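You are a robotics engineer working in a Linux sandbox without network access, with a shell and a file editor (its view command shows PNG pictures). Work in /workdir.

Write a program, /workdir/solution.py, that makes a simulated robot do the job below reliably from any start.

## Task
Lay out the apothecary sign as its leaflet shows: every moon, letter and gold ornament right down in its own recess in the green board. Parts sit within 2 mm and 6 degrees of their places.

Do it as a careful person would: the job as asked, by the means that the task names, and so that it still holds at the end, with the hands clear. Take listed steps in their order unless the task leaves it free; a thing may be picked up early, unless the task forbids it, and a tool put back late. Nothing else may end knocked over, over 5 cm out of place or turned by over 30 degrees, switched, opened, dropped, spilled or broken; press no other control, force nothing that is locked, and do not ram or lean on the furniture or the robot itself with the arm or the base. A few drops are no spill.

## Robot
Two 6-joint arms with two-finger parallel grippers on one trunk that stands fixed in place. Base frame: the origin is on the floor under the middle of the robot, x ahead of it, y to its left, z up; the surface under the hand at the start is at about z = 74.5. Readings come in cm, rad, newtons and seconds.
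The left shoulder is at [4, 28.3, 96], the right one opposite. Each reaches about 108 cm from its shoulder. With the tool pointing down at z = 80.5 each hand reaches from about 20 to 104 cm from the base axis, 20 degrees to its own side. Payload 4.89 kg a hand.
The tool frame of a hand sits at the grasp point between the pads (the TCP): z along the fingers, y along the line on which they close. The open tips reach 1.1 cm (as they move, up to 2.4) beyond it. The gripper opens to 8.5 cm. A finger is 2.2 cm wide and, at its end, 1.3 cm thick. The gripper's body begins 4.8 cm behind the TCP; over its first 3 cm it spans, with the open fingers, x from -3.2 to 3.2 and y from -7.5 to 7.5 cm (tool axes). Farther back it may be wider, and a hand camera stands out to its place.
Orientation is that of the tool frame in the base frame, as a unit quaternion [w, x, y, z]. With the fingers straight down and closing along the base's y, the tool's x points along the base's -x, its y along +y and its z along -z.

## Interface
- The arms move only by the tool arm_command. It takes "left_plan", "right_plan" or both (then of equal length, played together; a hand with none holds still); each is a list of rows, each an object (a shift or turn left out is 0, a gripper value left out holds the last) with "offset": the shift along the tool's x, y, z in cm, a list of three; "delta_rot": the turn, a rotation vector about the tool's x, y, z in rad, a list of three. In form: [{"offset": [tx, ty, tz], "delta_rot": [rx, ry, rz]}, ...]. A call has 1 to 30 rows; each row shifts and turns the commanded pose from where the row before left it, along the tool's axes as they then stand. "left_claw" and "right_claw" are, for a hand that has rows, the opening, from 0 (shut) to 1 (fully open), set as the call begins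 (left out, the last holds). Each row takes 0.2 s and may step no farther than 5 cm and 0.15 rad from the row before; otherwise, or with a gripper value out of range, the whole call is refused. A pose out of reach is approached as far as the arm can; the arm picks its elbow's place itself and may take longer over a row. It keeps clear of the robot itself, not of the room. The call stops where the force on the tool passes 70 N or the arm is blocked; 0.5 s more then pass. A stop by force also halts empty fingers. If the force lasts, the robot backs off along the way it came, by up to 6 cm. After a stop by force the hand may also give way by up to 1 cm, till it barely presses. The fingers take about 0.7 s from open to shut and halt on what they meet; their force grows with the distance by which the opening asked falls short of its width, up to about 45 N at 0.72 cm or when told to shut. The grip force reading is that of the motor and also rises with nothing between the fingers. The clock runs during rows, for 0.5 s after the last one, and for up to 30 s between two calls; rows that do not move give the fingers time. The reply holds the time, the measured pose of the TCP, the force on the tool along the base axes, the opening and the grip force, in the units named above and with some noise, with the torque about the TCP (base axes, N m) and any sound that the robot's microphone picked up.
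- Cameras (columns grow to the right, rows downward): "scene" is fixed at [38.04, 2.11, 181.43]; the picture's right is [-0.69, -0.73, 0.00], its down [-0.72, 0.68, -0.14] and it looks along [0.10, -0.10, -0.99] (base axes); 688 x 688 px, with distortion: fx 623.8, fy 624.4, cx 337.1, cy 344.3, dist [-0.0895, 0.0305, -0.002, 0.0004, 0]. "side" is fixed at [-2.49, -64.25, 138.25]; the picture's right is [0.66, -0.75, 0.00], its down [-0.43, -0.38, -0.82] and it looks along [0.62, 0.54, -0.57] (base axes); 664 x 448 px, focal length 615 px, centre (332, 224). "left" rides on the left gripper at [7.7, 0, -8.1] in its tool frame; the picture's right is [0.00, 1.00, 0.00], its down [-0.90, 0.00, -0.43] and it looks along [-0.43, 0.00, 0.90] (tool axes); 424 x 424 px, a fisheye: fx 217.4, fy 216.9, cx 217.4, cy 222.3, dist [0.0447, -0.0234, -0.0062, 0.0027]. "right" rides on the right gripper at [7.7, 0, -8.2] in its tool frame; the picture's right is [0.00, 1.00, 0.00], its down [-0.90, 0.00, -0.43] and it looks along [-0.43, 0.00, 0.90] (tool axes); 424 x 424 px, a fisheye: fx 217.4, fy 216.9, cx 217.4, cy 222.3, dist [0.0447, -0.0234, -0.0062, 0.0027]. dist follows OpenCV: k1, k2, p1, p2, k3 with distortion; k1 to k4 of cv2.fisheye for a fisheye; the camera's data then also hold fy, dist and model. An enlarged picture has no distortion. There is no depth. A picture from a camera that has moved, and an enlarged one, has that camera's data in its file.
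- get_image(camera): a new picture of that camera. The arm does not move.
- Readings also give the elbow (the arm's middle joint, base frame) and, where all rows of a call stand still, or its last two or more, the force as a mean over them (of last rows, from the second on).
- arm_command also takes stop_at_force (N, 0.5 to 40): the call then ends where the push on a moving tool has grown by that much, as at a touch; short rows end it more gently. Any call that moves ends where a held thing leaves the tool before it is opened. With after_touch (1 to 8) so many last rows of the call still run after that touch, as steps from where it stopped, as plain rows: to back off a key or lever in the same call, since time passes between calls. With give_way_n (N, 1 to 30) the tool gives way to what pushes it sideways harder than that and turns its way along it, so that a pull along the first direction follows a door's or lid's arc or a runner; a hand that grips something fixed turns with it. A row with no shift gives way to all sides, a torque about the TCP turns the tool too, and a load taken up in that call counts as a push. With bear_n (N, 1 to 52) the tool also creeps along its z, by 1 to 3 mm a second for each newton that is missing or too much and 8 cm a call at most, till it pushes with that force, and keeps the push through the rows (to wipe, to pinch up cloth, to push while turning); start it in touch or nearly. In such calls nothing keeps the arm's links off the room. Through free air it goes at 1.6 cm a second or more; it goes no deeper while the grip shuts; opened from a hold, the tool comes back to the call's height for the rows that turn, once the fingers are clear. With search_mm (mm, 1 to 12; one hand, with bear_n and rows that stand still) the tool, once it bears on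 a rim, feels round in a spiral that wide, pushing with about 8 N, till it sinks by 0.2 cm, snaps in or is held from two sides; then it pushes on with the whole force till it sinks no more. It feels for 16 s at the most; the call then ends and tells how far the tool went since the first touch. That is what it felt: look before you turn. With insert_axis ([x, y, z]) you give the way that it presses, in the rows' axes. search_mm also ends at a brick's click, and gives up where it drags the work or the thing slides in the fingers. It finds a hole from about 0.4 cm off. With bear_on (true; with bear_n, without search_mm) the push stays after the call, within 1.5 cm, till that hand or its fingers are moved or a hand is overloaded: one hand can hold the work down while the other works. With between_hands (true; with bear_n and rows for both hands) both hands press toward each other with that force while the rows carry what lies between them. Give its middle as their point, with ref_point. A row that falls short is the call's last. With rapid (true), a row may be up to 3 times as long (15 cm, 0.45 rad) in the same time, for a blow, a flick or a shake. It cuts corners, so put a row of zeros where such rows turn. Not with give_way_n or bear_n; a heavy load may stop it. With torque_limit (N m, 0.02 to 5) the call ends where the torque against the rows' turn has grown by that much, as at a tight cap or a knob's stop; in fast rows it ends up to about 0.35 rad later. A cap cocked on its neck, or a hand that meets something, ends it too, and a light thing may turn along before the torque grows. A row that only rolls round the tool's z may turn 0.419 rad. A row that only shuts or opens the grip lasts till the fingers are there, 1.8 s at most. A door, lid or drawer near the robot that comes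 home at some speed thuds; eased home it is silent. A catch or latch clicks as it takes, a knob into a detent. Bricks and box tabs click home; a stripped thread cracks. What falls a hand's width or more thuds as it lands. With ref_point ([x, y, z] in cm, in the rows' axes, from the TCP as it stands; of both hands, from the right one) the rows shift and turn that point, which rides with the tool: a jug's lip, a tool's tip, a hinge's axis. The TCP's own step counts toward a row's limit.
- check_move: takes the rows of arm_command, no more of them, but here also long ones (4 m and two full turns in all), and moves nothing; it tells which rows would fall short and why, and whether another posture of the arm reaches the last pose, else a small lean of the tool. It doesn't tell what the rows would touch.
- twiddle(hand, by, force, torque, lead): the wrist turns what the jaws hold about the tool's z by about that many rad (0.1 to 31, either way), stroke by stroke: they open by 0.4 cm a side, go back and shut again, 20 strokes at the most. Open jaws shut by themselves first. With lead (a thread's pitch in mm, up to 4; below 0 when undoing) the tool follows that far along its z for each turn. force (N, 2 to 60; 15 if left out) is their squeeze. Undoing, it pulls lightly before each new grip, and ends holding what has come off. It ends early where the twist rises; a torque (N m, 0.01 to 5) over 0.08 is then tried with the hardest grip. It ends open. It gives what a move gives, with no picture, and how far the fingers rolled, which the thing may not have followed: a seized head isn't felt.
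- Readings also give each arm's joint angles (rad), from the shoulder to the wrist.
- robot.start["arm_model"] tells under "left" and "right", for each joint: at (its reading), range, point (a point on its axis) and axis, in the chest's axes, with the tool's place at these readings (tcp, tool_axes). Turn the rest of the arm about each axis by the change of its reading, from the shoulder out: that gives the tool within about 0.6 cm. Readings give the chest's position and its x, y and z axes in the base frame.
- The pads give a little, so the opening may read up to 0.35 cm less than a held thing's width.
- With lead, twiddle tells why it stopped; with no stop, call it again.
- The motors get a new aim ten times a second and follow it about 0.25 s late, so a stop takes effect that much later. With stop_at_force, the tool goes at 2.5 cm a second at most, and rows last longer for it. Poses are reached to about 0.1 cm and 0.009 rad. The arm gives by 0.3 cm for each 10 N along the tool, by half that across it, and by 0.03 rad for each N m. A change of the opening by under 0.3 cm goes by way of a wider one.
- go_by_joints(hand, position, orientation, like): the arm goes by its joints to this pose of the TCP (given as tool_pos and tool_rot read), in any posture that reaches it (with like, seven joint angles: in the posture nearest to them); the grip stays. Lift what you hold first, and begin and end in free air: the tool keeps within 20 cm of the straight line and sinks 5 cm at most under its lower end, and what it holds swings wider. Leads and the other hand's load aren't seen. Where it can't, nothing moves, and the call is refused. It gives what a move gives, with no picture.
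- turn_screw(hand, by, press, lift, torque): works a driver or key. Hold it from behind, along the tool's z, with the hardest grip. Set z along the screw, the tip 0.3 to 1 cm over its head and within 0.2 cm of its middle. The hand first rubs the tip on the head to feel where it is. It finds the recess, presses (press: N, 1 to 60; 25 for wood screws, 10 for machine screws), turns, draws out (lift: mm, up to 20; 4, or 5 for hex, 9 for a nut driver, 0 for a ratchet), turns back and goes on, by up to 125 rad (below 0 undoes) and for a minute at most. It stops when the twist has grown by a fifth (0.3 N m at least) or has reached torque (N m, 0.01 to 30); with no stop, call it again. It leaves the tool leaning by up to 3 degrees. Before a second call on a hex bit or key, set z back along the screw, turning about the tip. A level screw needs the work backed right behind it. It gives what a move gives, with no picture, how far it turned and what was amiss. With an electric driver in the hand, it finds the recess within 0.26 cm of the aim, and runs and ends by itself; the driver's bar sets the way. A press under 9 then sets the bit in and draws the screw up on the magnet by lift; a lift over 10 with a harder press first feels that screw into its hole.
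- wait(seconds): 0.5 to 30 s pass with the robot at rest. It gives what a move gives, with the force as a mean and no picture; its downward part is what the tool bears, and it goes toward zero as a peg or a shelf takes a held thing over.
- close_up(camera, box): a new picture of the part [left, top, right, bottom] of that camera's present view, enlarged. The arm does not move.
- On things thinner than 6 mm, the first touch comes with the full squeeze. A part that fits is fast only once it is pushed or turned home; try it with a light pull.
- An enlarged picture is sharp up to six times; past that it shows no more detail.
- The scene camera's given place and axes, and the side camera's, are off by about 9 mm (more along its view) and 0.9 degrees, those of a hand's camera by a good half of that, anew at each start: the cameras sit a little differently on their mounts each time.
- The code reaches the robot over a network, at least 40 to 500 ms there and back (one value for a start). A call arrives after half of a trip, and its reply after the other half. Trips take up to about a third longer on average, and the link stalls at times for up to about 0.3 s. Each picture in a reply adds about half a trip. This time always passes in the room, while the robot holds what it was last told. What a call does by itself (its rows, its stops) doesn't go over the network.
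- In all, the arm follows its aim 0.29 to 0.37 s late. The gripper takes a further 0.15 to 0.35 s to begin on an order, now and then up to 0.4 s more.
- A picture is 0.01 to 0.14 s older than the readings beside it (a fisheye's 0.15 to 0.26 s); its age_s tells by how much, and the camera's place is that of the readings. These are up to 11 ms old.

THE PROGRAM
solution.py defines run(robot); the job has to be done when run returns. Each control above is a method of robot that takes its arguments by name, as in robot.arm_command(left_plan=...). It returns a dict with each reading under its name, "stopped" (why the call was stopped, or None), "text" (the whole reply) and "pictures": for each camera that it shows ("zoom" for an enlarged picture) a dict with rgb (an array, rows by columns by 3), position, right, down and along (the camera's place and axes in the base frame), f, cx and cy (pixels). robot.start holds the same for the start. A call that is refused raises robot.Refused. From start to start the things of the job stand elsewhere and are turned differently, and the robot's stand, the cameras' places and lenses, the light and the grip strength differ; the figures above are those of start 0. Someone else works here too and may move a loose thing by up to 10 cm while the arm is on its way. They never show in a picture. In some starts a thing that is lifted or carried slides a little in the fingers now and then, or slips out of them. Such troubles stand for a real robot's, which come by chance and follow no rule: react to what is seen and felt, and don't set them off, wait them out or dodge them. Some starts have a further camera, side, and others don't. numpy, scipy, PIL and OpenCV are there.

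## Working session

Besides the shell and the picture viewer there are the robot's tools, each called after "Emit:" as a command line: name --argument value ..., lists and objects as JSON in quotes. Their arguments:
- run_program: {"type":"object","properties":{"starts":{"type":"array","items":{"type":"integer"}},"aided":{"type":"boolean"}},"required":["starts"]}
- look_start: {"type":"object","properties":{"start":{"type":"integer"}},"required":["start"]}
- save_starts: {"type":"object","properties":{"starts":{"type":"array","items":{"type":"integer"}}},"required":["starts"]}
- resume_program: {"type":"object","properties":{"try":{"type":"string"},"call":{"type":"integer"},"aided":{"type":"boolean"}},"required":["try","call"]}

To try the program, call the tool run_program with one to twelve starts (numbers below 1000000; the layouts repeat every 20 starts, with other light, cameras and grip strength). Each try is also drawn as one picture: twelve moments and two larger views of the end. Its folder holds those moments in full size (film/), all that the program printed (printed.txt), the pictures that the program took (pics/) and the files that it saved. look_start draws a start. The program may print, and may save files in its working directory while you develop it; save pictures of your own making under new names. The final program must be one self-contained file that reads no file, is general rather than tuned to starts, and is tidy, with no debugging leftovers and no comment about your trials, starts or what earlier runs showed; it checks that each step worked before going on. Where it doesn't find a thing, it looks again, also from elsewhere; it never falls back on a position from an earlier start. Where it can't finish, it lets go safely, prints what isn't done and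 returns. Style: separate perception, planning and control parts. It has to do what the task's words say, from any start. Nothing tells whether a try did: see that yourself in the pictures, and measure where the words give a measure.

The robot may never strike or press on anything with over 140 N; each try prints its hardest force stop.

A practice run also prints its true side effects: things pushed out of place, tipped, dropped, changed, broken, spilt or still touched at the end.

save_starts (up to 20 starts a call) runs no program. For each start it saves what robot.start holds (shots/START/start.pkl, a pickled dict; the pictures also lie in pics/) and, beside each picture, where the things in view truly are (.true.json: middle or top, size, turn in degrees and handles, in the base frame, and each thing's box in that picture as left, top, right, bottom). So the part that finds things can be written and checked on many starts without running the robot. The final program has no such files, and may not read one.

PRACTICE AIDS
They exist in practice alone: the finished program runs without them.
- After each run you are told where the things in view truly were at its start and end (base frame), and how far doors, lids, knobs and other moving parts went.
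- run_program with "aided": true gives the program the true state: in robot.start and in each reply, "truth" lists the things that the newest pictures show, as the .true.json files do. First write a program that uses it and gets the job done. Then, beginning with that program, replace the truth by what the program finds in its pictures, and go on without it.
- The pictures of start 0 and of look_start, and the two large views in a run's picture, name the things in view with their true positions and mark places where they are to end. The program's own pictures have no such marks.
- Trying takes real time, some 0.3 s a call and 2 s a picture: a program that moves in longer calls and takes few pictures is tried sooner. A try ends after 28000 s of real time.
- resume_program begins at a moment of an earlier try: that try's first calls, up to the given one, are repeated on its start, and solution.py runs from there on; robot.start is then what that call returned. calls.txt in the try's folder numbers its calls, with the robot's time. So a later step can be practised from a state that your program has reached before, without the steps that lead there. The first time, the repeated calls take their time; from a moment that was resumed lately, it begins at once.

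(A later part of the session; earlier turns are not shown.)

```bash
cd /workdir && wc -l src/*.py && cat src/10_kit.py | cut -c1-220
```

```text
  292 src/10_kit.py
  232 src/20_see.py
  322 src/30_find.py
  431 src/40_plan.py
  147 src/50_control.py
  475 src/60_job.py
 1899 total
"""Lay out the apothecary sign: every moon, letter and gold ornament into its own recess.

Sections: geometry, the kit, perception, planning, control and the job.
Lengths are in cm and angles in rad; a pose is a 4 x 4 matrix in the base frame.
"""
from copy import copy
from dataclasses import dataclass, field, replace
from functools import cached_property, lru_cache
from itertools import product

import cv2
import numpy as np
from scipy import fft
from scipy.ndimage import gaussian_filter1d, maximum_filter
from scipy.optimize import least_squares, minimize
from scipy.spatial import cKDTree
from scipy.spatial.transform import Rotation

# ======================================================================================
# Geometry
# ======================================================================================


def rigid(shift=(0, 0, 0), turn=(0, 0, 0)):
    """The pose with this shift and this rotation vector."""
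    pose = np.eye(4)
    pose[:3, :3] = Rotation.from_rotvec(turn).as_matrix()
    pose[:3, 3] = shift
    return pose


def level(x, y, z, yaw):
    return rigid((x, y, z), (0, 0, yaw))


def raised(pose, by):
    return rigid((0, 0, by)) @ pose


def lifted_to(pose, z):
    return raised(pose, z - pose[2, 3])


def levelled(pose, z=None):
    """The pose without its tilt, and at another height if one is given."""
    return level(*pose[:2, 3], pose[2, 3] if z is None else z, yaw_of(pose))


def turn_of(pose):
    return Rotation.from_matrix(pose[:3, :3]).as_rotvec()


def yaw_of(pose):
    return float(np.arctan2(pose[1, 0], pose[0, 0]))


def tilt_of(pose):
    return float(np.arccos(np.clip(pose[2, 2], -1, 1)))


def wrap(angle):
    return (angle + np.pi) % (2 * np.pi) - np.pi


def inverse(pose):
    return np.linalg.inv(pose)


def at_height(points, z):
    return np.concatenate([points, np.full(points.shape[:-1] + (1,), float(z))], axis=-1)


def carry(pose, points):
    """Points (flat ones lie at z = 0) taken from the pose's frame to its parent's."""
    points = np.asarray(points, float)
    if points.shape[-1] == 2:
        points = at_height(points, 0)
    return points @ pose[:3, :3].T + pose[:3, 3]


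def apart(a, b):
    """The level distance between two poses."""
    return float(np.linalg.norm(a[:2, 3] - b[:2, 3]))


def circle(radius, count=16):
    angles = np.linspace(0, 2 * np.pi, count, endpoint=False)
    return radius * np.c_[np.cos(angles), np.sin(angles)]


def trace(starts, ends, step):
    """Evenly spread points on these segments, with the normals to their right."""
    sides = ends - starts
    lengths = np.linalg.norm(sides, axis=1)
    reached = np.cumsum(lengths)
    marks = np.arange(step / 2, reached[-1], step)
    index = np.searchsorted(reached, marks)
    along = sides[index] / lengths[index, None]
    points = ends[index] - along * (reached[index] - marks)[:, None]
    return points, np.c_[along[:, 1], -along[:, 0]]


def trace_loops(loops, step):
    return trace(np.concatenate(loops), np.concatenate([np.roll(p, -1, 0) for p in loops]), step)


def hull_of(points):
    return cv2.convexHull(np.float32(points))[:, 0].astype(float)


def distance_to(polygon, points):
    """The distance of flat points from a polygon, negative inside it."""
    sides = np.roll(polygon, -1, 0) - polygon
    rel = points[..., None, :] - polygon
    share = np.clip((rel * sides).sum(-1) / (sides * sides).sum(-1), 0, 1)
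    distance = np.linalg.norm(rel - share[..., None] * sides, axis=-1).min(-1)
    spans = (rel[..., 1] < 0) != (rel[..., 1] < sides[:, 1])
    left = (sides[:, 0] * rel[..., 1] > sides[:, 1] * rel[..., 0]) == (sides[:, 1] > 0)
    return np.where((spans & left).sum(-1) % 2 == 1, -distance, distance)


# ======================================================================================
# The kit. Outlines run anticlockwise and are written in tenths of a millimetre.
# A part's frame is under its middle; the board's is on its top face, with y up the sign.
# ======================================================================================

BOARD_THICKNESS = 1.1
RECESS_DEPTH = 0.5
PLAY = 0.075  # between a part and the wall of its recess
BEVEL = 0.08  # on the top edges of the parts and the rims of the recesses


def points_of(text):
    return np.array([pair.split(",") for pair in text.split()], float) / 100


def moon_outline(phase, radius=2.2, tip=0.19, scale=200):
    """A half disc joined to (phase > 0) or hollowed by a half ellipse, with rounded tips."""
    disc = circle(radius, 180)
    disc[disc[:, 0] > 0, 0] *= phase
    middle = radius + 2 * tip
    mask = np.zeros((int(2 * middle * scale),) * 2, np.uint8)
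    cv2.fillPoly(mask, [np.round((disc + middle) * scale * 16).astype(np.int32)], 1, shift=4)
    rounding = cv2.getStructuringElement(cv2.MORPH_ELLIPSE, (2 * round(tip * scale) + 1,) * 2)
    mask = cv2.morphologyEx(mask, cv2.MORPH_OPEN, rounding)
    contour = cv2.findContours(mask, cv2.RETR_EXTERNAL, cv2.CHAIN_APPROX_NONE)[0][0]
    smooth = gaussian_filter1d(contour.astype(np.float32), 5, axis=0, mode="wrap")
    outline = cv2.approxPolyDP(smooth, 1.2, True)[::-1, 0] / scale
    return outline - (outline.min(0) + outline.max(0)) / 2


@dataclass(eq=False)
class Shape:
    name: str
    outline: np.ndarray
    holes: list = field(default_factory=list)
    period: float = 2 * np.pi  # the least turn after which it looks the same; 0 if round
    gold: bool = False
    handed: bool = False  # whether it is another thing when it lies face down

    @property
    def height(self):
        """The height of the upright walls."""
        return 1.2 if self.gold else 1.3

    @property
    def top(self):
        """The height with any relief."""
        return 1.43 if self.gold else 1.3

    @cached_property
    def body(self):
        """Points that span it: its outline on the underside, then on top."""
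        return np.concatenate([at_height(self.outline, z) for z in (0, self.top)])

    @cached_property
    def centre(self):
        """Its centre of mass."""
        moments = cv2.moments(np.float32(self.outline))
        return np.array([moments["m10"] / moments["m00"], moments["m01"] / moments["m00"],
                         self.height / 2])

    @cached_property
    def radius(self):
        return float(np.linalg.norm(self.outline, axis=1).max())

    @property
    def perimeter(self):
        return sum(cv2.arcLength(np.float32(loop), True) for loop in [self.outline] + self.holes)

    @property
    def mirror(self):
        """The reflection that exchanges its two faces."""
        return rigid((0, 0, self.height)) @ np.diag([1, 1, -1, 1])


FULL = Shape("full moon", moon_outline(1), period=0)
GIBBOUS = Shape("gibbous moon", moon_outline(0.5))
HALF = Shape("half moon", moon_outline(0))
THICK = Shape("thick crescent", moon_outline(-0.25))
CRESCENT = Shape("crescent", moon_outline(-0.455))
THIN = Shape("thin crescent", moon_outline(-0.64))
A = Shape("letter A", points_of("""
    -149,-152 -114,-165 -84,-165 -55,-86 55,-86 84,-165 114,-165 149,-152 31,165 -31,165"""),
          [points_of("0,56 28,-18 -28,-18")])
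E = Shape("letter E", points_of("""
    -125,-165 125,-165 125,-99 -59,-99 -59,-33 88,-33 88,33 -59,33 -59,99 125,99 125,165
    -125,165"""))
F = Shape("letter F", points_of("""
    -125,-165 -59,-165 -59,-33 88,-33 88,33 -59,33 -59,99 125,99 125,165 -125,165"""),
          handed=True)
I = Shape("letter I", points_of("""
    -85,-165 85,-165 85,-99 33,-99 33,99 85,99 85,165 -85,165 -85,99 -33,99 -33,-99 -85,-99"""),
          period=np.pi)
R = Shape("letter R", points_of("""
    -130,-165 -64,-165 -64,-43 -33,-43 72,-165 99,-165 130,-138 130,-131 44,-32 80,-6 102,24
    110,60 102,98 79,129 49,149 8,165 -130,165"""),
          [points_of("-64,99 -2,98 32,84 43,62 32,38 -2,24 -64,23")], handed=True)
S = Shape("letter S", points_of("""
    -77,130 -112,88 -102,40 -52,-13 29,-47 67,-73 54,-86 24,-102 -21,-92 -103,-57 -129,-118
    -33,-160 9,-166 54,-152 95,-126 129,-89 122,-42 73,7 -13,43 -40,69 -15,86 9,94 99,62
    125,121 41,162 -2,166"""), handed=True)
CREST = Shape("gold crest", points_of("""
    -386,-133 -377,-190 -359,-208 350,-250 368,-242 379,-228 386,-208 385,-166 355,-95 183,115
    74,219 39,243 5,250 -40,241 -176,142 -334,-34 -369,-88"""), gold=True, handed=True)
LEFT_SCROLL = Shape("left gold scroll", points_of("""
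    293,197 247,237 212,248 -79,221 -116,195 -175,131 -276,-77 -293,-134 -309,-207 -294,-231
    -254,-248 -219,-245 -138,-212 42,-111 259,42 293,76 306,105 309,129 307,163"""),
                    gold=True, handed=True)
RIGHT_SCROLL = Shape("right gold scroll", points_of("""
    -284,207 -309,160 -310,119 -300,87 -273,53 -240,28 -25,-123 141,-213 224,-246 248,-248
    283,-237 305,-222 310,-197 308,-176 231,25 171,139 116,207 75,230 -208,248 -252,233"""),
                     gold=True, handed=True)


@dataclass(eq=False)
class Seat:
    """A recess: the shape that it takes and where that lies on the board."""
    shape: Shape
    x: float
    y: float

    @property
    def pose(self):
        return level(self.x, self.y, -RECESS_DEPTH, 0)


# The leaflet's steps. Within a step, parts that need room at their sides come first.
STEPS = [
    [Seat(HALF, -2.98, -5.93), Seat(GIBBOUS, -8.18, -6.19), Seat(FULL, -12.98, -6.72)],
    [Seat(THIN, 12.58, -6.77), Seat(CRESCENT, 7.44, -6.22), Seat(THICK, 2.24, -5.95)],
    [Seat(S, 9.86, -0.5), Seat(A, -6.48, -0.5), Seat(E, 5.92, -0.5), Seat(I, 3.13, -0.5),
     Seat(R, 0.26, -0.5), Seat(E, -3.09, -0.5), Seat(F, -9.7, -0.5), Seat(A, 0, 4.3)],
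    [Seat(CREST, 0, 9.61), Seat(LEFT_SCROLL, -9.81, 5.47), Seat(RIGHT_SCROLL, 9.82, 5.47)],
]
SEATS = [seat for step in STEPS for seat in step]
SHAPES = list(dict.fromkeys(seat.shape for seat in SEATS))

_HALF_BOARD = points_of("""
    1800,-1404 1800,-4 1720,120 1580,160 1528,381 1403,600 1257,674 1101,862 880,958 618,960
    507,997 403,1159 204,1257""")
BOARD_OUTLINE = np.concatenate([_HALF_BOARD, [[0, 13.96]], _HALF_BOARD[::-1] * [-1, 1]])
BEADING = [points_of("1610,-1330 1750,-1330 1750,-50 1610,-50") * [side, 1] for side in (1, -1)]
BEADING_HEIGHT = 0.25

# The printed word: its field, and its straight edges (two points each, white on their left).
PRINT_FIELD = points_of("-1400,-1280 1400,-1280 1400,-1020 -1400,-1020")
PRINT = points_of("""
    -1301,-1031 -1385,-1251 -1326,-1164 -1292,-1074 -1328,-1197 -1248,-1197 -1279,-1083
    -1250,-1163 -1152,-1251 -1235,-1031 -1232,-1283 -1137,-1283 -1085,-1059 -1085,-1250
    -1005,-1021 -1105,-1021 -1106,-1283 -991,-1284 -1024,-1144 -1023,-1058 -468,-1053
    -468,-1244 -496,-1282 -375,-1282 -320,-1020 -551,-1021 -404,-1244 -405,-1058 -263,-1053
    -263,-1168 -188,-1020 -283,-1020 -274,-1283 -179,-1282 -116,-1282 -11,-1282 -17,-1020
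    -107,-1020 -30,-1245 -30,-1060 47,-1058 47,-1248 225,-1019 35,-1020 34,-1282 239,-1282
    210,-1258 125,-1260 677,-1029 593,-1248 653,-1161 685,-1076 697,-1077 727,-1157 828,-1248
    744,-1028 755,-1280 840,-1280 894,-1051 894,-1246 872,-1280 978,-1280 991,-1018 886,-1018
    958,-1134 958,-1054 998,-1182 1055,-1270 1112,-1250 1059,-1177 1260,-1020 1150,-1018
    1175,-1054 1242,-1171 1290,-1132 1246,-1054 1217,-1282 1332,-1282 1349,-1052 1304,-1136
    1315,-1169 1377,-1055""").reshape(-1, 2, 2)

# The leaflet is a card that leans back. Its frame is on the table under the middle of its
# lower edge, with y to the back. Its print is given coarsely, from dark (#) to white (.).
LEAFLET_FACE = rigid((0, 0, 0.6), (np.radians(60), 0, 0))
LEAFLET_WIDTH, LEAFLET_HEIGHT = 42.0, 29.7
LEAFLET_PRINT = """
    ....+..+.++.................  .+++++.++++.................  ......++.+.+.++.+.+.++......
    .....+++......+......+......  ............+++++++.........  .........+++++++++++....+...
    ..+##+..+++++++++++++.++++..  .######.+++++++++++++++++#+.  .######.+++++++++++++++++++.
    .....++.+++++++++++++....++.  ..................+++.......  +++++++..........+++++++++..
    ............+.........+.....  .........+####+.....+###+...  ..+++...+#######...#######..
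    ..++++..#########.########+.  .++++++.########+.#########.  .++++++.+++#####+.#########.
    ..................#########.  ..................+++++++++.""".split()
```

```bash
cd /workdir && cat src/20_see.py
```

```text
# ======================================================================================
# Perception
# ======================================================================================

LEVEL, UPRIGHT, FREE = [0, 1, 5], [0, 1, 2, 5], [0, 1, 2, 3, 4, 5]  # freedoms of a fit
RED, GREEN, BLUE = range(3)
SEARCH_CELL = 0.18  # the grain at which pictures are searched for parts
SQUARE_ENOUGH = 0.42  # the least squareness at which a face is of use


def camera_pose(picture):
    axes = np.array([picture["right"], picture["down"], picture["along"]], float).T
    return rigid(picture["position"], Rotation.from_matrix(axes).as_rotvec())


def to_pixels(lens, points):
    """Where points, given in a camera's own frame, appear in its picture."""
    depth = np.maximum(points[..., 2], 1e-3)
    x, y = points[..., 0] / depth, points[..., 1] / depth
    r2 = x * x + y * y
    if lens.get("model") == "fisheye":
        r = np.sqrt(r2) + 1e-9
        angle = np.arctan(r)
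        gain = angle / r * np.polyval([*lens["dist"][::-1], 1], angle ** 2)
        x, y = x * gain, y * gain
    elif lens.get("model") == "radial":
        k1, k2, p1, p2, k3 = lens["dist"]
        gain = np.polyval([k3, k2, k1, 1], np.minimum(r2, 1))
        x, y = (x * gain + 2 * p1 * x * y + p2 * (r2 + 2 * x * x),
                y * gain + p1 * (r2 + 2 * y * y) + 2 * p2 * x * y)
    return np.stack([lens["cx"] + lens["f"] * x, lens["cy"] + lens.get("fy", lens["f"]) * y], -1)


class View:
    """A picture and its camera. The error is the camera's true pose in its reported one."""

    def __init__(self, picture, error=np.eye(4)):
        self.lens = picture
        self.reported = camera_pose(picture)
        self.pose = self.reported @ error
        self.rgb = cv2.GaussianBlur(np.asarray(picture["rgb"], np.float32), (0, 0), 0.6)
        self.usable = np.pad(np.ones(np.array(self.rgb.shape[:2]) - 4, np.uint8), 2)

    @property
    def eye(self):
        return self.pose[:3, 3]

    def eye_in(self, pose):
        return carry(inverse(pose), self.eye)

    def squareness(self, pose):
        """How squarely the pose's x-y plane is seen, from either side: 0 edge on, 1 head on."""
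        eye = self.eye_in(pose)
        return abs(eye[2]) / np.linalg.norm(eye)

    def pixel_size(self, point):
        return float(np.linalg.norm(point - self.eye)) / self.lens["f"]

    def project(self, points):
        pixels = to_pixels(self.lens, carry(inverse(self.pose), points))
        return np.clip(pixels, -1e4, 1e4).astype(np.float32)

    def ignore(self, points):
        """Leave out what is hidden by the body that these points span."""
        cv2.fillConvexPoly(self.usable, cv2.convexHull(self.project(points).astype(np.int32)), 0)

    def sample(self, grid):
        """The colours at a grid of points, and which of the points are seen."""
        pixels = self.project(grid)
        colours = cv2.remap(self.rgb, pixels, None, cv2.INTER_LINEAR, None, cv2.BORDER_REPLICATE)
        return colours, cv2.remap(self.usable, pixels, None, cv2.INTER_NEAREST) > 0

    def flatten(self, pose, half, cell):
        """The same on a square in the pose's x-y plane: columns along x and rows along y."""
        count = 2 * round(half / cell) + 1
        fine = int(np.clip(round(cell / self.pixel_size(pose[:3, 3]) / 1.5), 1, 4))
        marks = (np.arange(count * fine) - (count * fine - 1) / 2) * cell / fine
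        colours, seen = self.sample(carry(pose, np.stack(np.meshgrid(marks, marks), -1)))
        return (cv2.resize(colours, (count, count), interpolation=cv2.INTER_AREA),
                seen.reshape(count, fine, count, fine).all((1, 3)))


def excess(colours, first, second):
    """By what share one colour channel passes another; shade hardly changes that."""
    a, b = colours[..., first], colours[..., second]
    return (a - b) / (a + b + 12)


def ramp(values, low, high):
    return np.clip((values - low) / (high - low), 0, 1)


# ---- Exact poses, by laying a model's edges on those of a picture ---------------------
# A model gives its edges as seen from an eye, and the tones that change across them, in
# units of the least change that counts. A single tone has to fall in the normal's direction.


def near_face(shape, eye):
    """The frame of a part in which the face that this eye sees is on top."""
    return np.eye(4) if eye[2] > shape.height / 2 else shape.mirror


class PartEdges:
    """The edges of a part's nearer face and, unless a recess may hide it, its foot."""

    def __init__(self, shape, foot=True):
        self.shape = shape
        self.points, self.normals = trace_loops([shape.outline] + shape.holes, 0.06)
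        self.footed = foot & (distance_to(shape.outline, self.points) > -1e-6)

    def seen_from(self, eye):
        points, normals, height = self.points, self.normals, self.shape.height
        face = near_face(self.shape, eye)
        eye = carry(face, eye)
        slope = (eye[:2] - points) / max(eye[2], 1)
        facing = (slope * normals).sum(1)
        foot = self.footed & (facing > 0.15)
        rays = points[foot, None] + slope[foot, None] * np.linspace(0.1, height, 6)[:, None]
        foot[foot] = (distance_to(self.shape.outline, rays) > 0).all(1)
        rings = [(at_height(points[foot], 0), normals[foot])]
        if self.shape.gold:
            clear = facing > -0.55  # at a slant the relief hides the far edge
            rings.append((at_height(points[clear], height - BEVEL), normals[clear]))
        else:
            rings.append((at_height(points, height - BEVEL), normals))
            rings.append((at_height(points - BEVEL * normals, height), normals))
        points, normals = (np.concatenate(ring) for ring in zip(*rings))
        return carry(face, points), normals, None

    def tones(self, colours, _):
        if self.shape.gold:
            return excess(colours, RED, GREEN) / 0.008
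        return colours / (0.03 * colours.mean((1, 2), keepdims=True) + 0.9)


class BoardEdges:
    """The printed word and the borders of the wooden floors of empty recesses. The outline,
    which shadows blur, is for rough work."""
    WOOD, WHITE, DARK = np.array([[1 / 2, -1 / 2, 0], [1 / 15] * 3, [-1 / 8] * 3])

    def __init__(self, empty, outline=False):
        loops = [seat.shape.outline + [seat.x, seat.y] for seat in empty]
        self.rims = trace_loops(loops, 0.15) if loops else (np.zeros((0, 2)),) * 2
        self.print = trace(PRINT[:, 0], PRINT[:, 1], 0.1)
        self.outline = trace_loops([BOARD_OUTLINE], 0.25) if outline else (np.zeros((0, 2)),) * 2

    def seen_from(self, eye):
        rims, normals = self.rims
        wall_shows = ((eye[:2] - rims) * normals).sum(1) < 0
        far = ((eye[:2] - self.outline[0]) * self.outline[1]).sum(1) < 0
        groups = [
            (np.c_[rims + PLAY * normals, np.where(wall_shows, -RECESS_DEPTH, -BEVEL)], normals),
            (at_height(self.print[0], 0), self.print[1]),
            (at_height(self.outline[0][far], -BEVEL), self.outline[1][far])]
        colour = np.repeat([self.WOOD, self.WHITE, self.DARK], [len(g[0]) for g in groups], 0)
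        return (*(np.concatenate(column) for column in zip(*groups)), colour)

    @staticmethod
    def tones(colours, colour):
        return (colours * colour[:, None]).sum(-1)


@dataclass
class Fit:
    pose: np.ndarray
    quality: float  # how well the picture's edges lie on the model's, 0 to 1
    points: np.ndarray  # the model's edge points in view, in its own frame


def edge_profiles(view, pose, model, offsets):
    """How strong the picture's edges are across the model's, and how a motion moves those."""
    eye = view.eye_in(pose)
    points, normals, kind = model.seen_from(eye)
    across = at_height(normals, 0)
    colours, seen = view.sample(carry(pose, points[:, None] + offsets[:, None] * across[:, None]))
    pixels = (offsets[1] - offsets[0]) / view.pixel_size(carry(pose, points.mean(0)))
    steps = gaussian_filter1d(model.tones(colours, kind), max(0.7, 0.5 / pixels), axis=1, order=1)
    steps = np.linalg.norm(steps, axis=-1) if steps.ndim == 3 else np.maximum(-steps, 0)
    response = steps / (steps.max(1, keepdims=True) + min(pixels, 1))
    rays = points - eye
    across[:, 2] = -(across * rays).sum(1) / rays[:, 2]
    lever = np.c_[across, np.cross(points, across)]
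    seen = seen.all(1)
    return points[seen], response[seen], lever[seen]


def align(views, pose, model, freedoms, reach):
    """Move a model, from about this pose, till its edges lie on those in the pictures."""
    finest = max(4 * views[0].pixel_size(pose[:3, 3]), 0.12)
    for reach in [r for r in (reach, reach / 2, reach / 4) if r > 1.3 * finest] + [finest] * 2:
        offsets = np.linspace(-reach, reach, 33)
        profiles = [edge_profiles(view, pose, model, offsets) for view in views]
        points, response, lever = (np.concatenate(column) for column in zip(*profiles))
        if len(points) < 30:
            return Fit(pose, 0.0, points)
        lever, motion = lever[:, freedoms], np.zeros(6)
        for spread in np.geomspace(reach / 2, reach / 5, 12):
            misses = offsets - (lever @ motion[freedoms])[:, None]
            pull = response ** 3 * np.exp(-0.5 * (misses / spread) ** 2)
            stiffness = lever.T @ (lever * pull.sum(1)[:, None]) + 1e-2 * np.eye(len(freedoms))
            motion[freedoms] += np.linalg.solve(stiffness, lever.T @ (pull * misses).sum(1))
        pose = pose @ rigid(motion[:3], motion[3:])
    return Fit(pose, float(response[:, 15:18].max(1).mean()), points)


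def calibrate(views, board, empty):
    """A hand camera's mounting error and the board's pose, from views of the board at several
    turns and tilts of the hand; also by how much the worst view disagrees with them."""
    model = BoardEdges(empty)
    values = np.r_[np.zeros(6), board[:3, 3], yaw_of(board)]

    def misses(values, view, points, pixels):
        camera = view.reported @ rigid(values[:3], values[3:6])
        expected = to_pixels(view.lens, carry(inverse(camera) @ level(*values[6:]), points))
        return (expected - pixels).ravel() * view.pixel_size(board[:3, 3])

    for reach in (1.0, 0.6, 0.3):
        sightings = []
        for view in views:
            view.pose = view.reported @ rigid(values[:3], values[3:6])
            fit = align([view], level(*values[6:]), model, FREE, reach)
            if fit.quality > 0.45:
                points = fit.points[::5]
                sightings.append((view, points, view.project(carry(fit.pose, points))))
        if len(sightings) < 3:
            break
        values = least_squares(lambda v: np.concatenate([misses(v, *s) for s in sightings]),
                               values, loss="soft_l1", f_scale=0.03, x_scale="jac").x
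    spreads = [np.sqrt(np.mean(misses(values, *sighting) ** 2)) for sighting in sightings]
    worst = max(spreads) if len(sightings) == len(views) else np.inf
    return rigid(values[:3], values[3:6]), level(*values[6:]), worst
```

```bash
cd /workdir && cat src/30_find.py
```

```text
# ---- Finding things without a first guess ---------------------------------------------


def sweep(picture, stencil_at, yaws):
    """Slide a stencil over a picture at each yaw; gives each place's best score and yaw."""
    stencils, count = [stencil_at(yaw) for yaw in yaws], len(picture)
    size = fft.next_fast_len(count + max(map(len, stencils)) // 2, True)

    def spectrum(square):
        channels = np.moveaxis(np.atleast_3d(square), 2, 0).astype(np.float32, order="C")
        return fft.fft(fft.rfft(channels, size, axis=2), size, axis=1)

    whole = spectrum(picture)
    best, best_yaw = np.full((count, count), -np.inf, np.float32), np.zeros((count, count))
    for yaw, stencil in zip(yaws, stencils):
        scores = fft.irfft2((whole * spectrum(stencil[::-1, ::-1])).sum(0), (size, size))
        margin = len(stencil) // 2
        scores = scores[margin:margin + count, margin:margin + count]
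        best_yaw[scores > best] = yaw
        np.maximum(best, scores, out=best)
    return best, best_yaw


def pose_in(frame, cell, scores, yaws, index):
    """The pose that a cell of a sweep stands for."""
    row, column = (np.array(index) - len(scores) // 2) * cell
    return frame @ level(column, row, 0, yaws[tuple(index)])


def paint(polygons, yaw, half, cell):
    """How much of each cell of a square the turned polygons cover."""
    count = 2 * round(half / cell) + 1
    canvas = np.zeros((4 * count,) * 2, np.uint8)
    turned = [carry(level(0, 0, 0, yaw), p)[:, :2] * 4 / cell + 2 * count - 0.5 for p in polygons]
    cv2.fillPoly(canvas, [np.round(p * 16).astype(np.int32) for p in turned], 255, shift=4)
    return cv2.resize(canvas, (count, count), interpolation=cv2.INTER_AREA) / np.float32(255)


def find_board(view, around, half, empty):
    """The board, anywhere in a square about a pose on the level of its top; None if unseen."""
    cell = 0.4
    frame = level(*around[:3, 3], 0)

    def relief(shades, seen):
        seen = seen.astype(np.float32)
        mean = cv2.GaussianBlur(shades * seen, (0, 0), 6) / (cv2.GaussianBlur(seen, (0, 0), 6) + 1e-3)
        return cv2.GaussianBlur(np.clip(shades - mean, -0.5, 0.5) * seen, (0, 0), 1)

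    def stencil_at(yaw):
        light = [seat.shape.outline + [seat.x, seat.y] for seat in SEATS] + [PRINT_FIELD]
        shades = 0.7 * (paint(light, yaw, 27, cell) - paint([BOARD_OUTLINE], yaw, 27, cell))
        return relief(shades, np.ones_like(shades))

    colours, seen = view.flatten(frame, half, cell)
    picture = relief(np.log(colours.mean(-1) + 10), seen)
    scores, yaws = sweep(picture, stencil_at, np.radians(np.arange(0, 360, 4)))
    guess = pose_in(frame, cell, scores, yaws, np.unravel_index(scores.argmax(), scores.shape))
    fit = align([view], guess, BoardEdges(empty, outline=True), UPRIGHT, 1.2)
    return fit.pose if fit.quality > 0.42 else None


def part_cues(colours, seen, gold):
    """For each cell: its edge (as a doubled angle), the edge's strength, and a wrong colour."""
    red, yellow = excess(colours, RED, GREEN), excess(colours, GREEN, BLUE)
    if gold:
        tones = np.dstack([red / 0.008, yellow / 0.05])
        wrong = 1 - cv2.dilate(ramp(red, 0.02, 0.06) * ramp(yellow, 0.2, 0.35), np.ones((3, 3)))
    else:
        tones = np.log(colours + 20) / 0.035
        wrong = np.maximum(ramp(np.hypot(red, yellow), 0.1, 0.2), ramp(-colours.mean(-1), -80, -50))
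    down, across = np.gradient(tones, axis=(0, 1))
    doubled = ((across + 1j * down) ** 2).sum(-1)
    energy = (across ** 2 + down ** 2).sum(-1)
    edge = doubled / (energy + 1) * seen
    return np.dstack([edge.real, edge.imag, np.abs(edge) * (not gold), wrong]).astype(np.float32)


@lru_cache(2000)
def part_stencil(shape, yaw, cell):
    """Weights for those cues: edges along the outline, and a plain face of the right colour."""
    loops = [shape.outline] + shape.holes
    face = paint(loops, yaw, shape.radius + 2 * cell, cell)
    down, across = np.gradient(cv2.GaussianBlur(face, (0, 0), 0.6))
    edge = (across + 1j * down) ** 2
    core = cv2.distanceTransform(np.uint8(face > 0.5), cv2.DIST_L2, 5) > 2.5 + BEVEL / cell
    edge /= np.abs(edge).sum()
    return np.dstack([edge.real, edge.imag, -0.5 * core / max(core.sum(), 10),
                      -0.5 * face / face.sum()]).astype(np.float32)


@dataclass(eq=False)
class Part:
    shape: Shape
    pose: np.ndarray
    likeness: float = 1.0  # how much of its outline the picture bears out, up to 1
    view: View = None  # in which it was seen

    def adopt(self, seen):
        self.pose, self.likeness, self.view = seen.pose, seen.likeness, seen.view

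    @property
    def merit(self):
        """Ranks rival readings of a spot: a longer outline borne out as well is the better."""
        return (self.likeness - 0.35) * self.shape.perimeter ** 0.5

    def outline(self, step=0.25):
        return carry(self.pose, trace_loops([self.shape.outline], step)[0])

    def brim(self):
        return self.outline() + [0, 0, self.shape.top - BEVEL]

    def body(self):
        return carry(self.pose, self.shape.body)

    def holds(self, point):
        """Whether a point lies within the space that the part takes."""
        point = carry(inverse(self.pose), point)
        return (abs(point[2] - self.shape.height / 2) < 0.8
                and distance_to(hull_of(self.shape.outline), point[:2]) < -0.1)

    def overlaps(self, other):
        if apart(self.pose, other.pose) > self.shape.radius + other.shape.radius:
            return False
        points = carry(inverse(other.pose), self.outline())[:, :2]
        return (apart(self.pose, other.pose) < 1
                or distance_to(other.shape.outline, points).min() < -0.12)


def face_of(view, shape, pose):
    """The plane of the face that a part shows to a view."""
    return pose @ near_face(shape, view.eye_in(pose)) @ rigid((0, 0, shape.height - BEVEL))


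def silhouette(shape, eye):
    """The shape as it shows from over its face: gold walls are of one colour with that."""
    if not shape.gold:
        return shape
    foot = shape.outline + (eye[:2] - shape.outline) * shape.height / (eye[2] + shape.height)
    return replace(shape, outline=hull_of(np.concatenate([shape.outline, foot])))


def face_cues(view, shape, face, half, cell):
    cues = part_cues(*view.flatten(face, half, cell), shape.gold)
    if face[2, 2] < 0.7 and not shape.gold:  # a steep face mirrors the colour of the table
        cues[..., 3] = 0
    return cues


def grain(view, shape, plane):
    """The fine pattern of light and shade within a part's outline on a plane."""
    colours, _ = view.flatten(plane, shape.radius, 0.06)
    shades = np.log(colours.mean(-1) + 10)
    shades = cv2.GaussianBlur(shades, (0, 0), 1) - cv2.GaussianBlur(shades, (0, 0), 4)
    return shades[paint([0.9 * shape.outline], 0, shape.radius, 0.06) > 0.5]


def likeness(view, shape, pose):
    cell = max(0.05, view.pixel_size(pose[:3, 3]))
    face = face_of(view, shape, pose)
    seen = silhouette(shape, view.eye_in(face))
    cues = face_cues(view, shape, face, seen.radius + 2 * cell, cell)
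    score = float((cues * part_stencil(seen, 0, cell)).sum())
    if shape.gold:  # it has a relief on top and none underneath
        rough = ramp(np.median(np.abs(grain(view, shape, face))), 0.02, 0.05)
        score -= 0.5 * abs(rough - (view.eye_in(pose)[2] > 0))
    return score


def inspect(view, shape, guess, reach, foot=True):
    """The part of this shape that fits the picture best, near a guess and on its level."""
    pose = align([view], guess, PartEdges(shape, foot), LEVEL, reach).pose
    return Part(shape, pose, likeness(view, shape, pose), view)


def joint_likeness(views, shape, pose):
    """The likeness in all views that see a face of the part; nil unless two of them do."""
    values = [likeness(view, shape, pose) for view in views if view.squareness(pose) > SQUARE_ENOUGH]
    return float(np.mean(values)) if len(values) > 1 else 0.0


def triangulate(views, shape, guess, reach, foot=False):
    """The same with any height and tilt, from pictures that were taken from several sides."""
    facing = [view for view in views if view.squareness(guess) > SQUARE_ENOUGH] or views
    pose = align(facing, guess, PartEdges(shape, foot), FREE, reach).pose
    return Part(shape, pose, joint_likeness(views, shape, pose), facing[-1])


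def track(part, view, guess):
    """The pose of a known part close to a guess: a plain one's by its edges, a gold one's by
    its relief. None if it is not there."""
    if not part.shape.gold:
        return inspect(view, part.shape, guess, 0.4).pose

    def moved(values):
        return guess @ level(*values[:2], 0, values[2] / part.shape.radius)

    def pattern(view, pose):
        shades = grain(view, part.shape, pose @ rigid((0, 0, part.shape.top)))
        return shades / (np.linalg.norm(shades) + 1e-6)

    known = pattern(part.view, part.pose)
    best = minimize(lambda values: -known @ pattern(view, moved(values)), np.zeros(3),
                    method="Nelder-Mead",
                    options={"initial_simplex": 0.06 * np.eye(4, 3), "xatol": 0.003, "fatol": 0.003})
    return moved(best.x) if best.fun < -0.5 else None


def yaws_of(shape):
    return np.arange(0, shape.period or 0.1, 0.4 / shape.radius)


def find_parts(view, frame, half, shapes=SHAPES):
    """All that could be parts standing on the frame's level, in a square about it."""
    cell = SEARCH_CELL
    flat = view.flatten(frame @ rigid((0, 0, 1.2)), half + 4, cell)
    cues = {gold: cv2.GaussianBlur(part_cues(*flat, gold), (0, 0), 0.6) for gold in (False, True)}
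    sweeps = {shape: sweep(cues[shape.gold], lambda yaw: part_stencil(shape, yaw, cell),
                           yaws_of(shape)) for shape in shapes}
    rival = maximum_filter(np.max([scores for scores, _ in sweeps.values()], 0), round(2 / cell))
    parts = []
    for shape, (scores, yaws) in sweeps.items():
        peaks = (scores == maximum_filter(scores, round(2 / cell))) & (scores > 0.3)
        for index in np.argwhere(peaks & (scores > 0.75 * rival)):
            guess = pose_in(frame, cell, scores, yaws, index)
            if np.abs((inverse(frame) @ guess)[:2, 3]).max() < half + 1:
                parts += [inspect(view, shape, pose, 0.6 if shape.gold else 0.3)
                          for pose in look_alikes(shape, guess)]
    return parts


def look_alikes(shape, pose):
    return [pose, pose @ level(0, 0, 0, np.pi)] if shape is S else [pose]


def postures(shape):
    """Tilts that cover all the ways in which a part may lie, most finely on its side."""
    for tilt in np.radians([0, 20, 40, 58, 75, 90] + [105, 122, 140, 160, 180] * shape.handed):
        count = 36 if np.sin(tilt) > 0.99 else max(round(18 * np.sin(tilt)), 1)
        yield from (rigid(turn=turn) for turn in at_height(circle(tilt, count), 0))


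def best_on_plane(view, shape, frame, half):
    """The score and the pose of the best match among those parallel to a frame and near it."""
    cell, face = SEARCH_CELL, face_of(view, shape, frame)
    cues = face_cues(view, shape, face, half + shape.radius, cell)

    def stencil_at(yaw):
        return part_stencil(silhouette(shape, view.eye_in(face @ level(0, 0, 0, yaw))), yaw, cell)

    rim = round(shape.radius / cell)
    scores, yaws = (values[rim:-rim, rim:-rim] for values in
                    sweep(cv2.GaussianBlur(cues, (0, 0), 0.6), stencil_at, yaws_of(shape)))
    index = np.unravel_index(scores.argmax(), scores.shape)
    return scores[index], pose_in(frame, cell, scores, yaws, index)


def find_tumbled(views, shape, spot):
    """Readings of a part that lies near a spot in any posture, from views all round it."""
    guesses = []
    for posture in postures(shape):
        frame = rigid(spot) @ posture @ rigid((0, 0, -shape.height / 2))
        view = max(views, key=lambda view: view.squareness(frame))
        guesses.append((*best_on_plane(view, shape, frame, 2.5), view))
    readings = []
    for _, guess, view in sorted(guesses, key=lambda guess: -guess[0])[:12]:
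        ray = guess[:3, 3] - view.eye
        guess = max((rigid(share * ray) @ guess for share in np.linspace(-0.08, 0.08, 13)),
                    key=lambda pose: joint_likeness(views, shape, pose))
        readings += [triangulate(views, shape, pose, 0.6, foot=True)
                     for pose in look_alikes(shape, guess)]
    return readings


def find_changes(view, before, frame, gold):
    """The spots on a level at which a fixed camera now shows something of a part's colour that
    it did not show before, outside what the view ignores."""
    cell, half = 0.25, 55
    view.usable &= np.abs(np.log((view.rgb + 20) / (before.rgb + 20))).max(-1) > 0.15
    colours, seen = view.flatten(frame, half, cell)
    mask = np.uint8(seen & (part_cues(colours, seen, gold)[..., 3] < 0.5))
    mask = cv2.morphologyEx(mask, cv2.MORPH_OPEN, np.ones((3, 3)))
    _, _, sizes, middles = cv2.connectedComponentsWithStats(cv2.dilate(mask, np.ones((3, 3))))
    areas = sizes[:, cv2.CC_STAT_AREA] * cell ** 2
    return list(carry(frame, middles[(areas > 2) & (areas < 60)] * cell - half))


def sort_out(candidates, wanted, least=0.6):
    """The best readings that do not overlap, with no more of a shape than are wanted."""
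    wanted, parts = list(wanted), []
    for part in sorted(candidates, key=lambda part: -part.merit):
        if part.likeness > least and part.shape in wanted and not any(map(part.overlaps, parts)):
            wanted.remove(part.shape)
            parts.append(part)
    return parts


def find_leaflet(view, table):
    """The leaflet's pose, found by its print, or None."""
    shades = np.array([["#+.".index(mark) for mark in row] for row in LEAFLET_PRINT], float)
    rows, columns = (np.indices(shades.shape) + 0.5).reshape(2, -1)
    spots = carry(LEAFLET_FACE, np.c_[(columns / shades.shape[1] - 0.5) * LEAFLET_WIDTH,
                                      (1 - rows / shades.shape[0]) * LEAFLET_HEIGHT])
    shades = (shades.ravel() - shades.mean()) / shades.std()
    blurred = copy(view)
    blurred.rgb = cv2.GaussianBlur(view.rgb, (0, 0), 0.6 / view.pixel_size(np.array([80, 0, table])))

    def best_of(xs, ys, yaws):
        places = np.stack(np.meshgrid(xs, ys, [table]), -1).reshape(-1, 3)
        found = []
        for yaw in yaws:
            colours, seen = blurred.sample(places[:, None] + carry(level(0, 0, 0, yaw), spots))
            light = colours.mean(-1)
            light = seen * (light - (light * seen).sum(1, keepdims=True) / (seen.sum(1)[:, None] + 1))
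            scores = (light * shades).mean(1) / (light.std(1) + 3)
            found.append((scores.max(), *places[scores.argmax(), :2], yaw))
        return max(found)

    _, x, y, yaw = best_of(np.arange(55, 110, 2), np.arange(-45, 46, 2), np.arange(-2.3, -0.8, 0.1))
    steps = np.linspace(-1, 1, 13)
    score, x, y, yaw = best_of(x + 2 * steps, y + 2 * steps, yaw + 0.1 * steps)
    return level(x, y, table, yaw) if score > 0.45 else None
```

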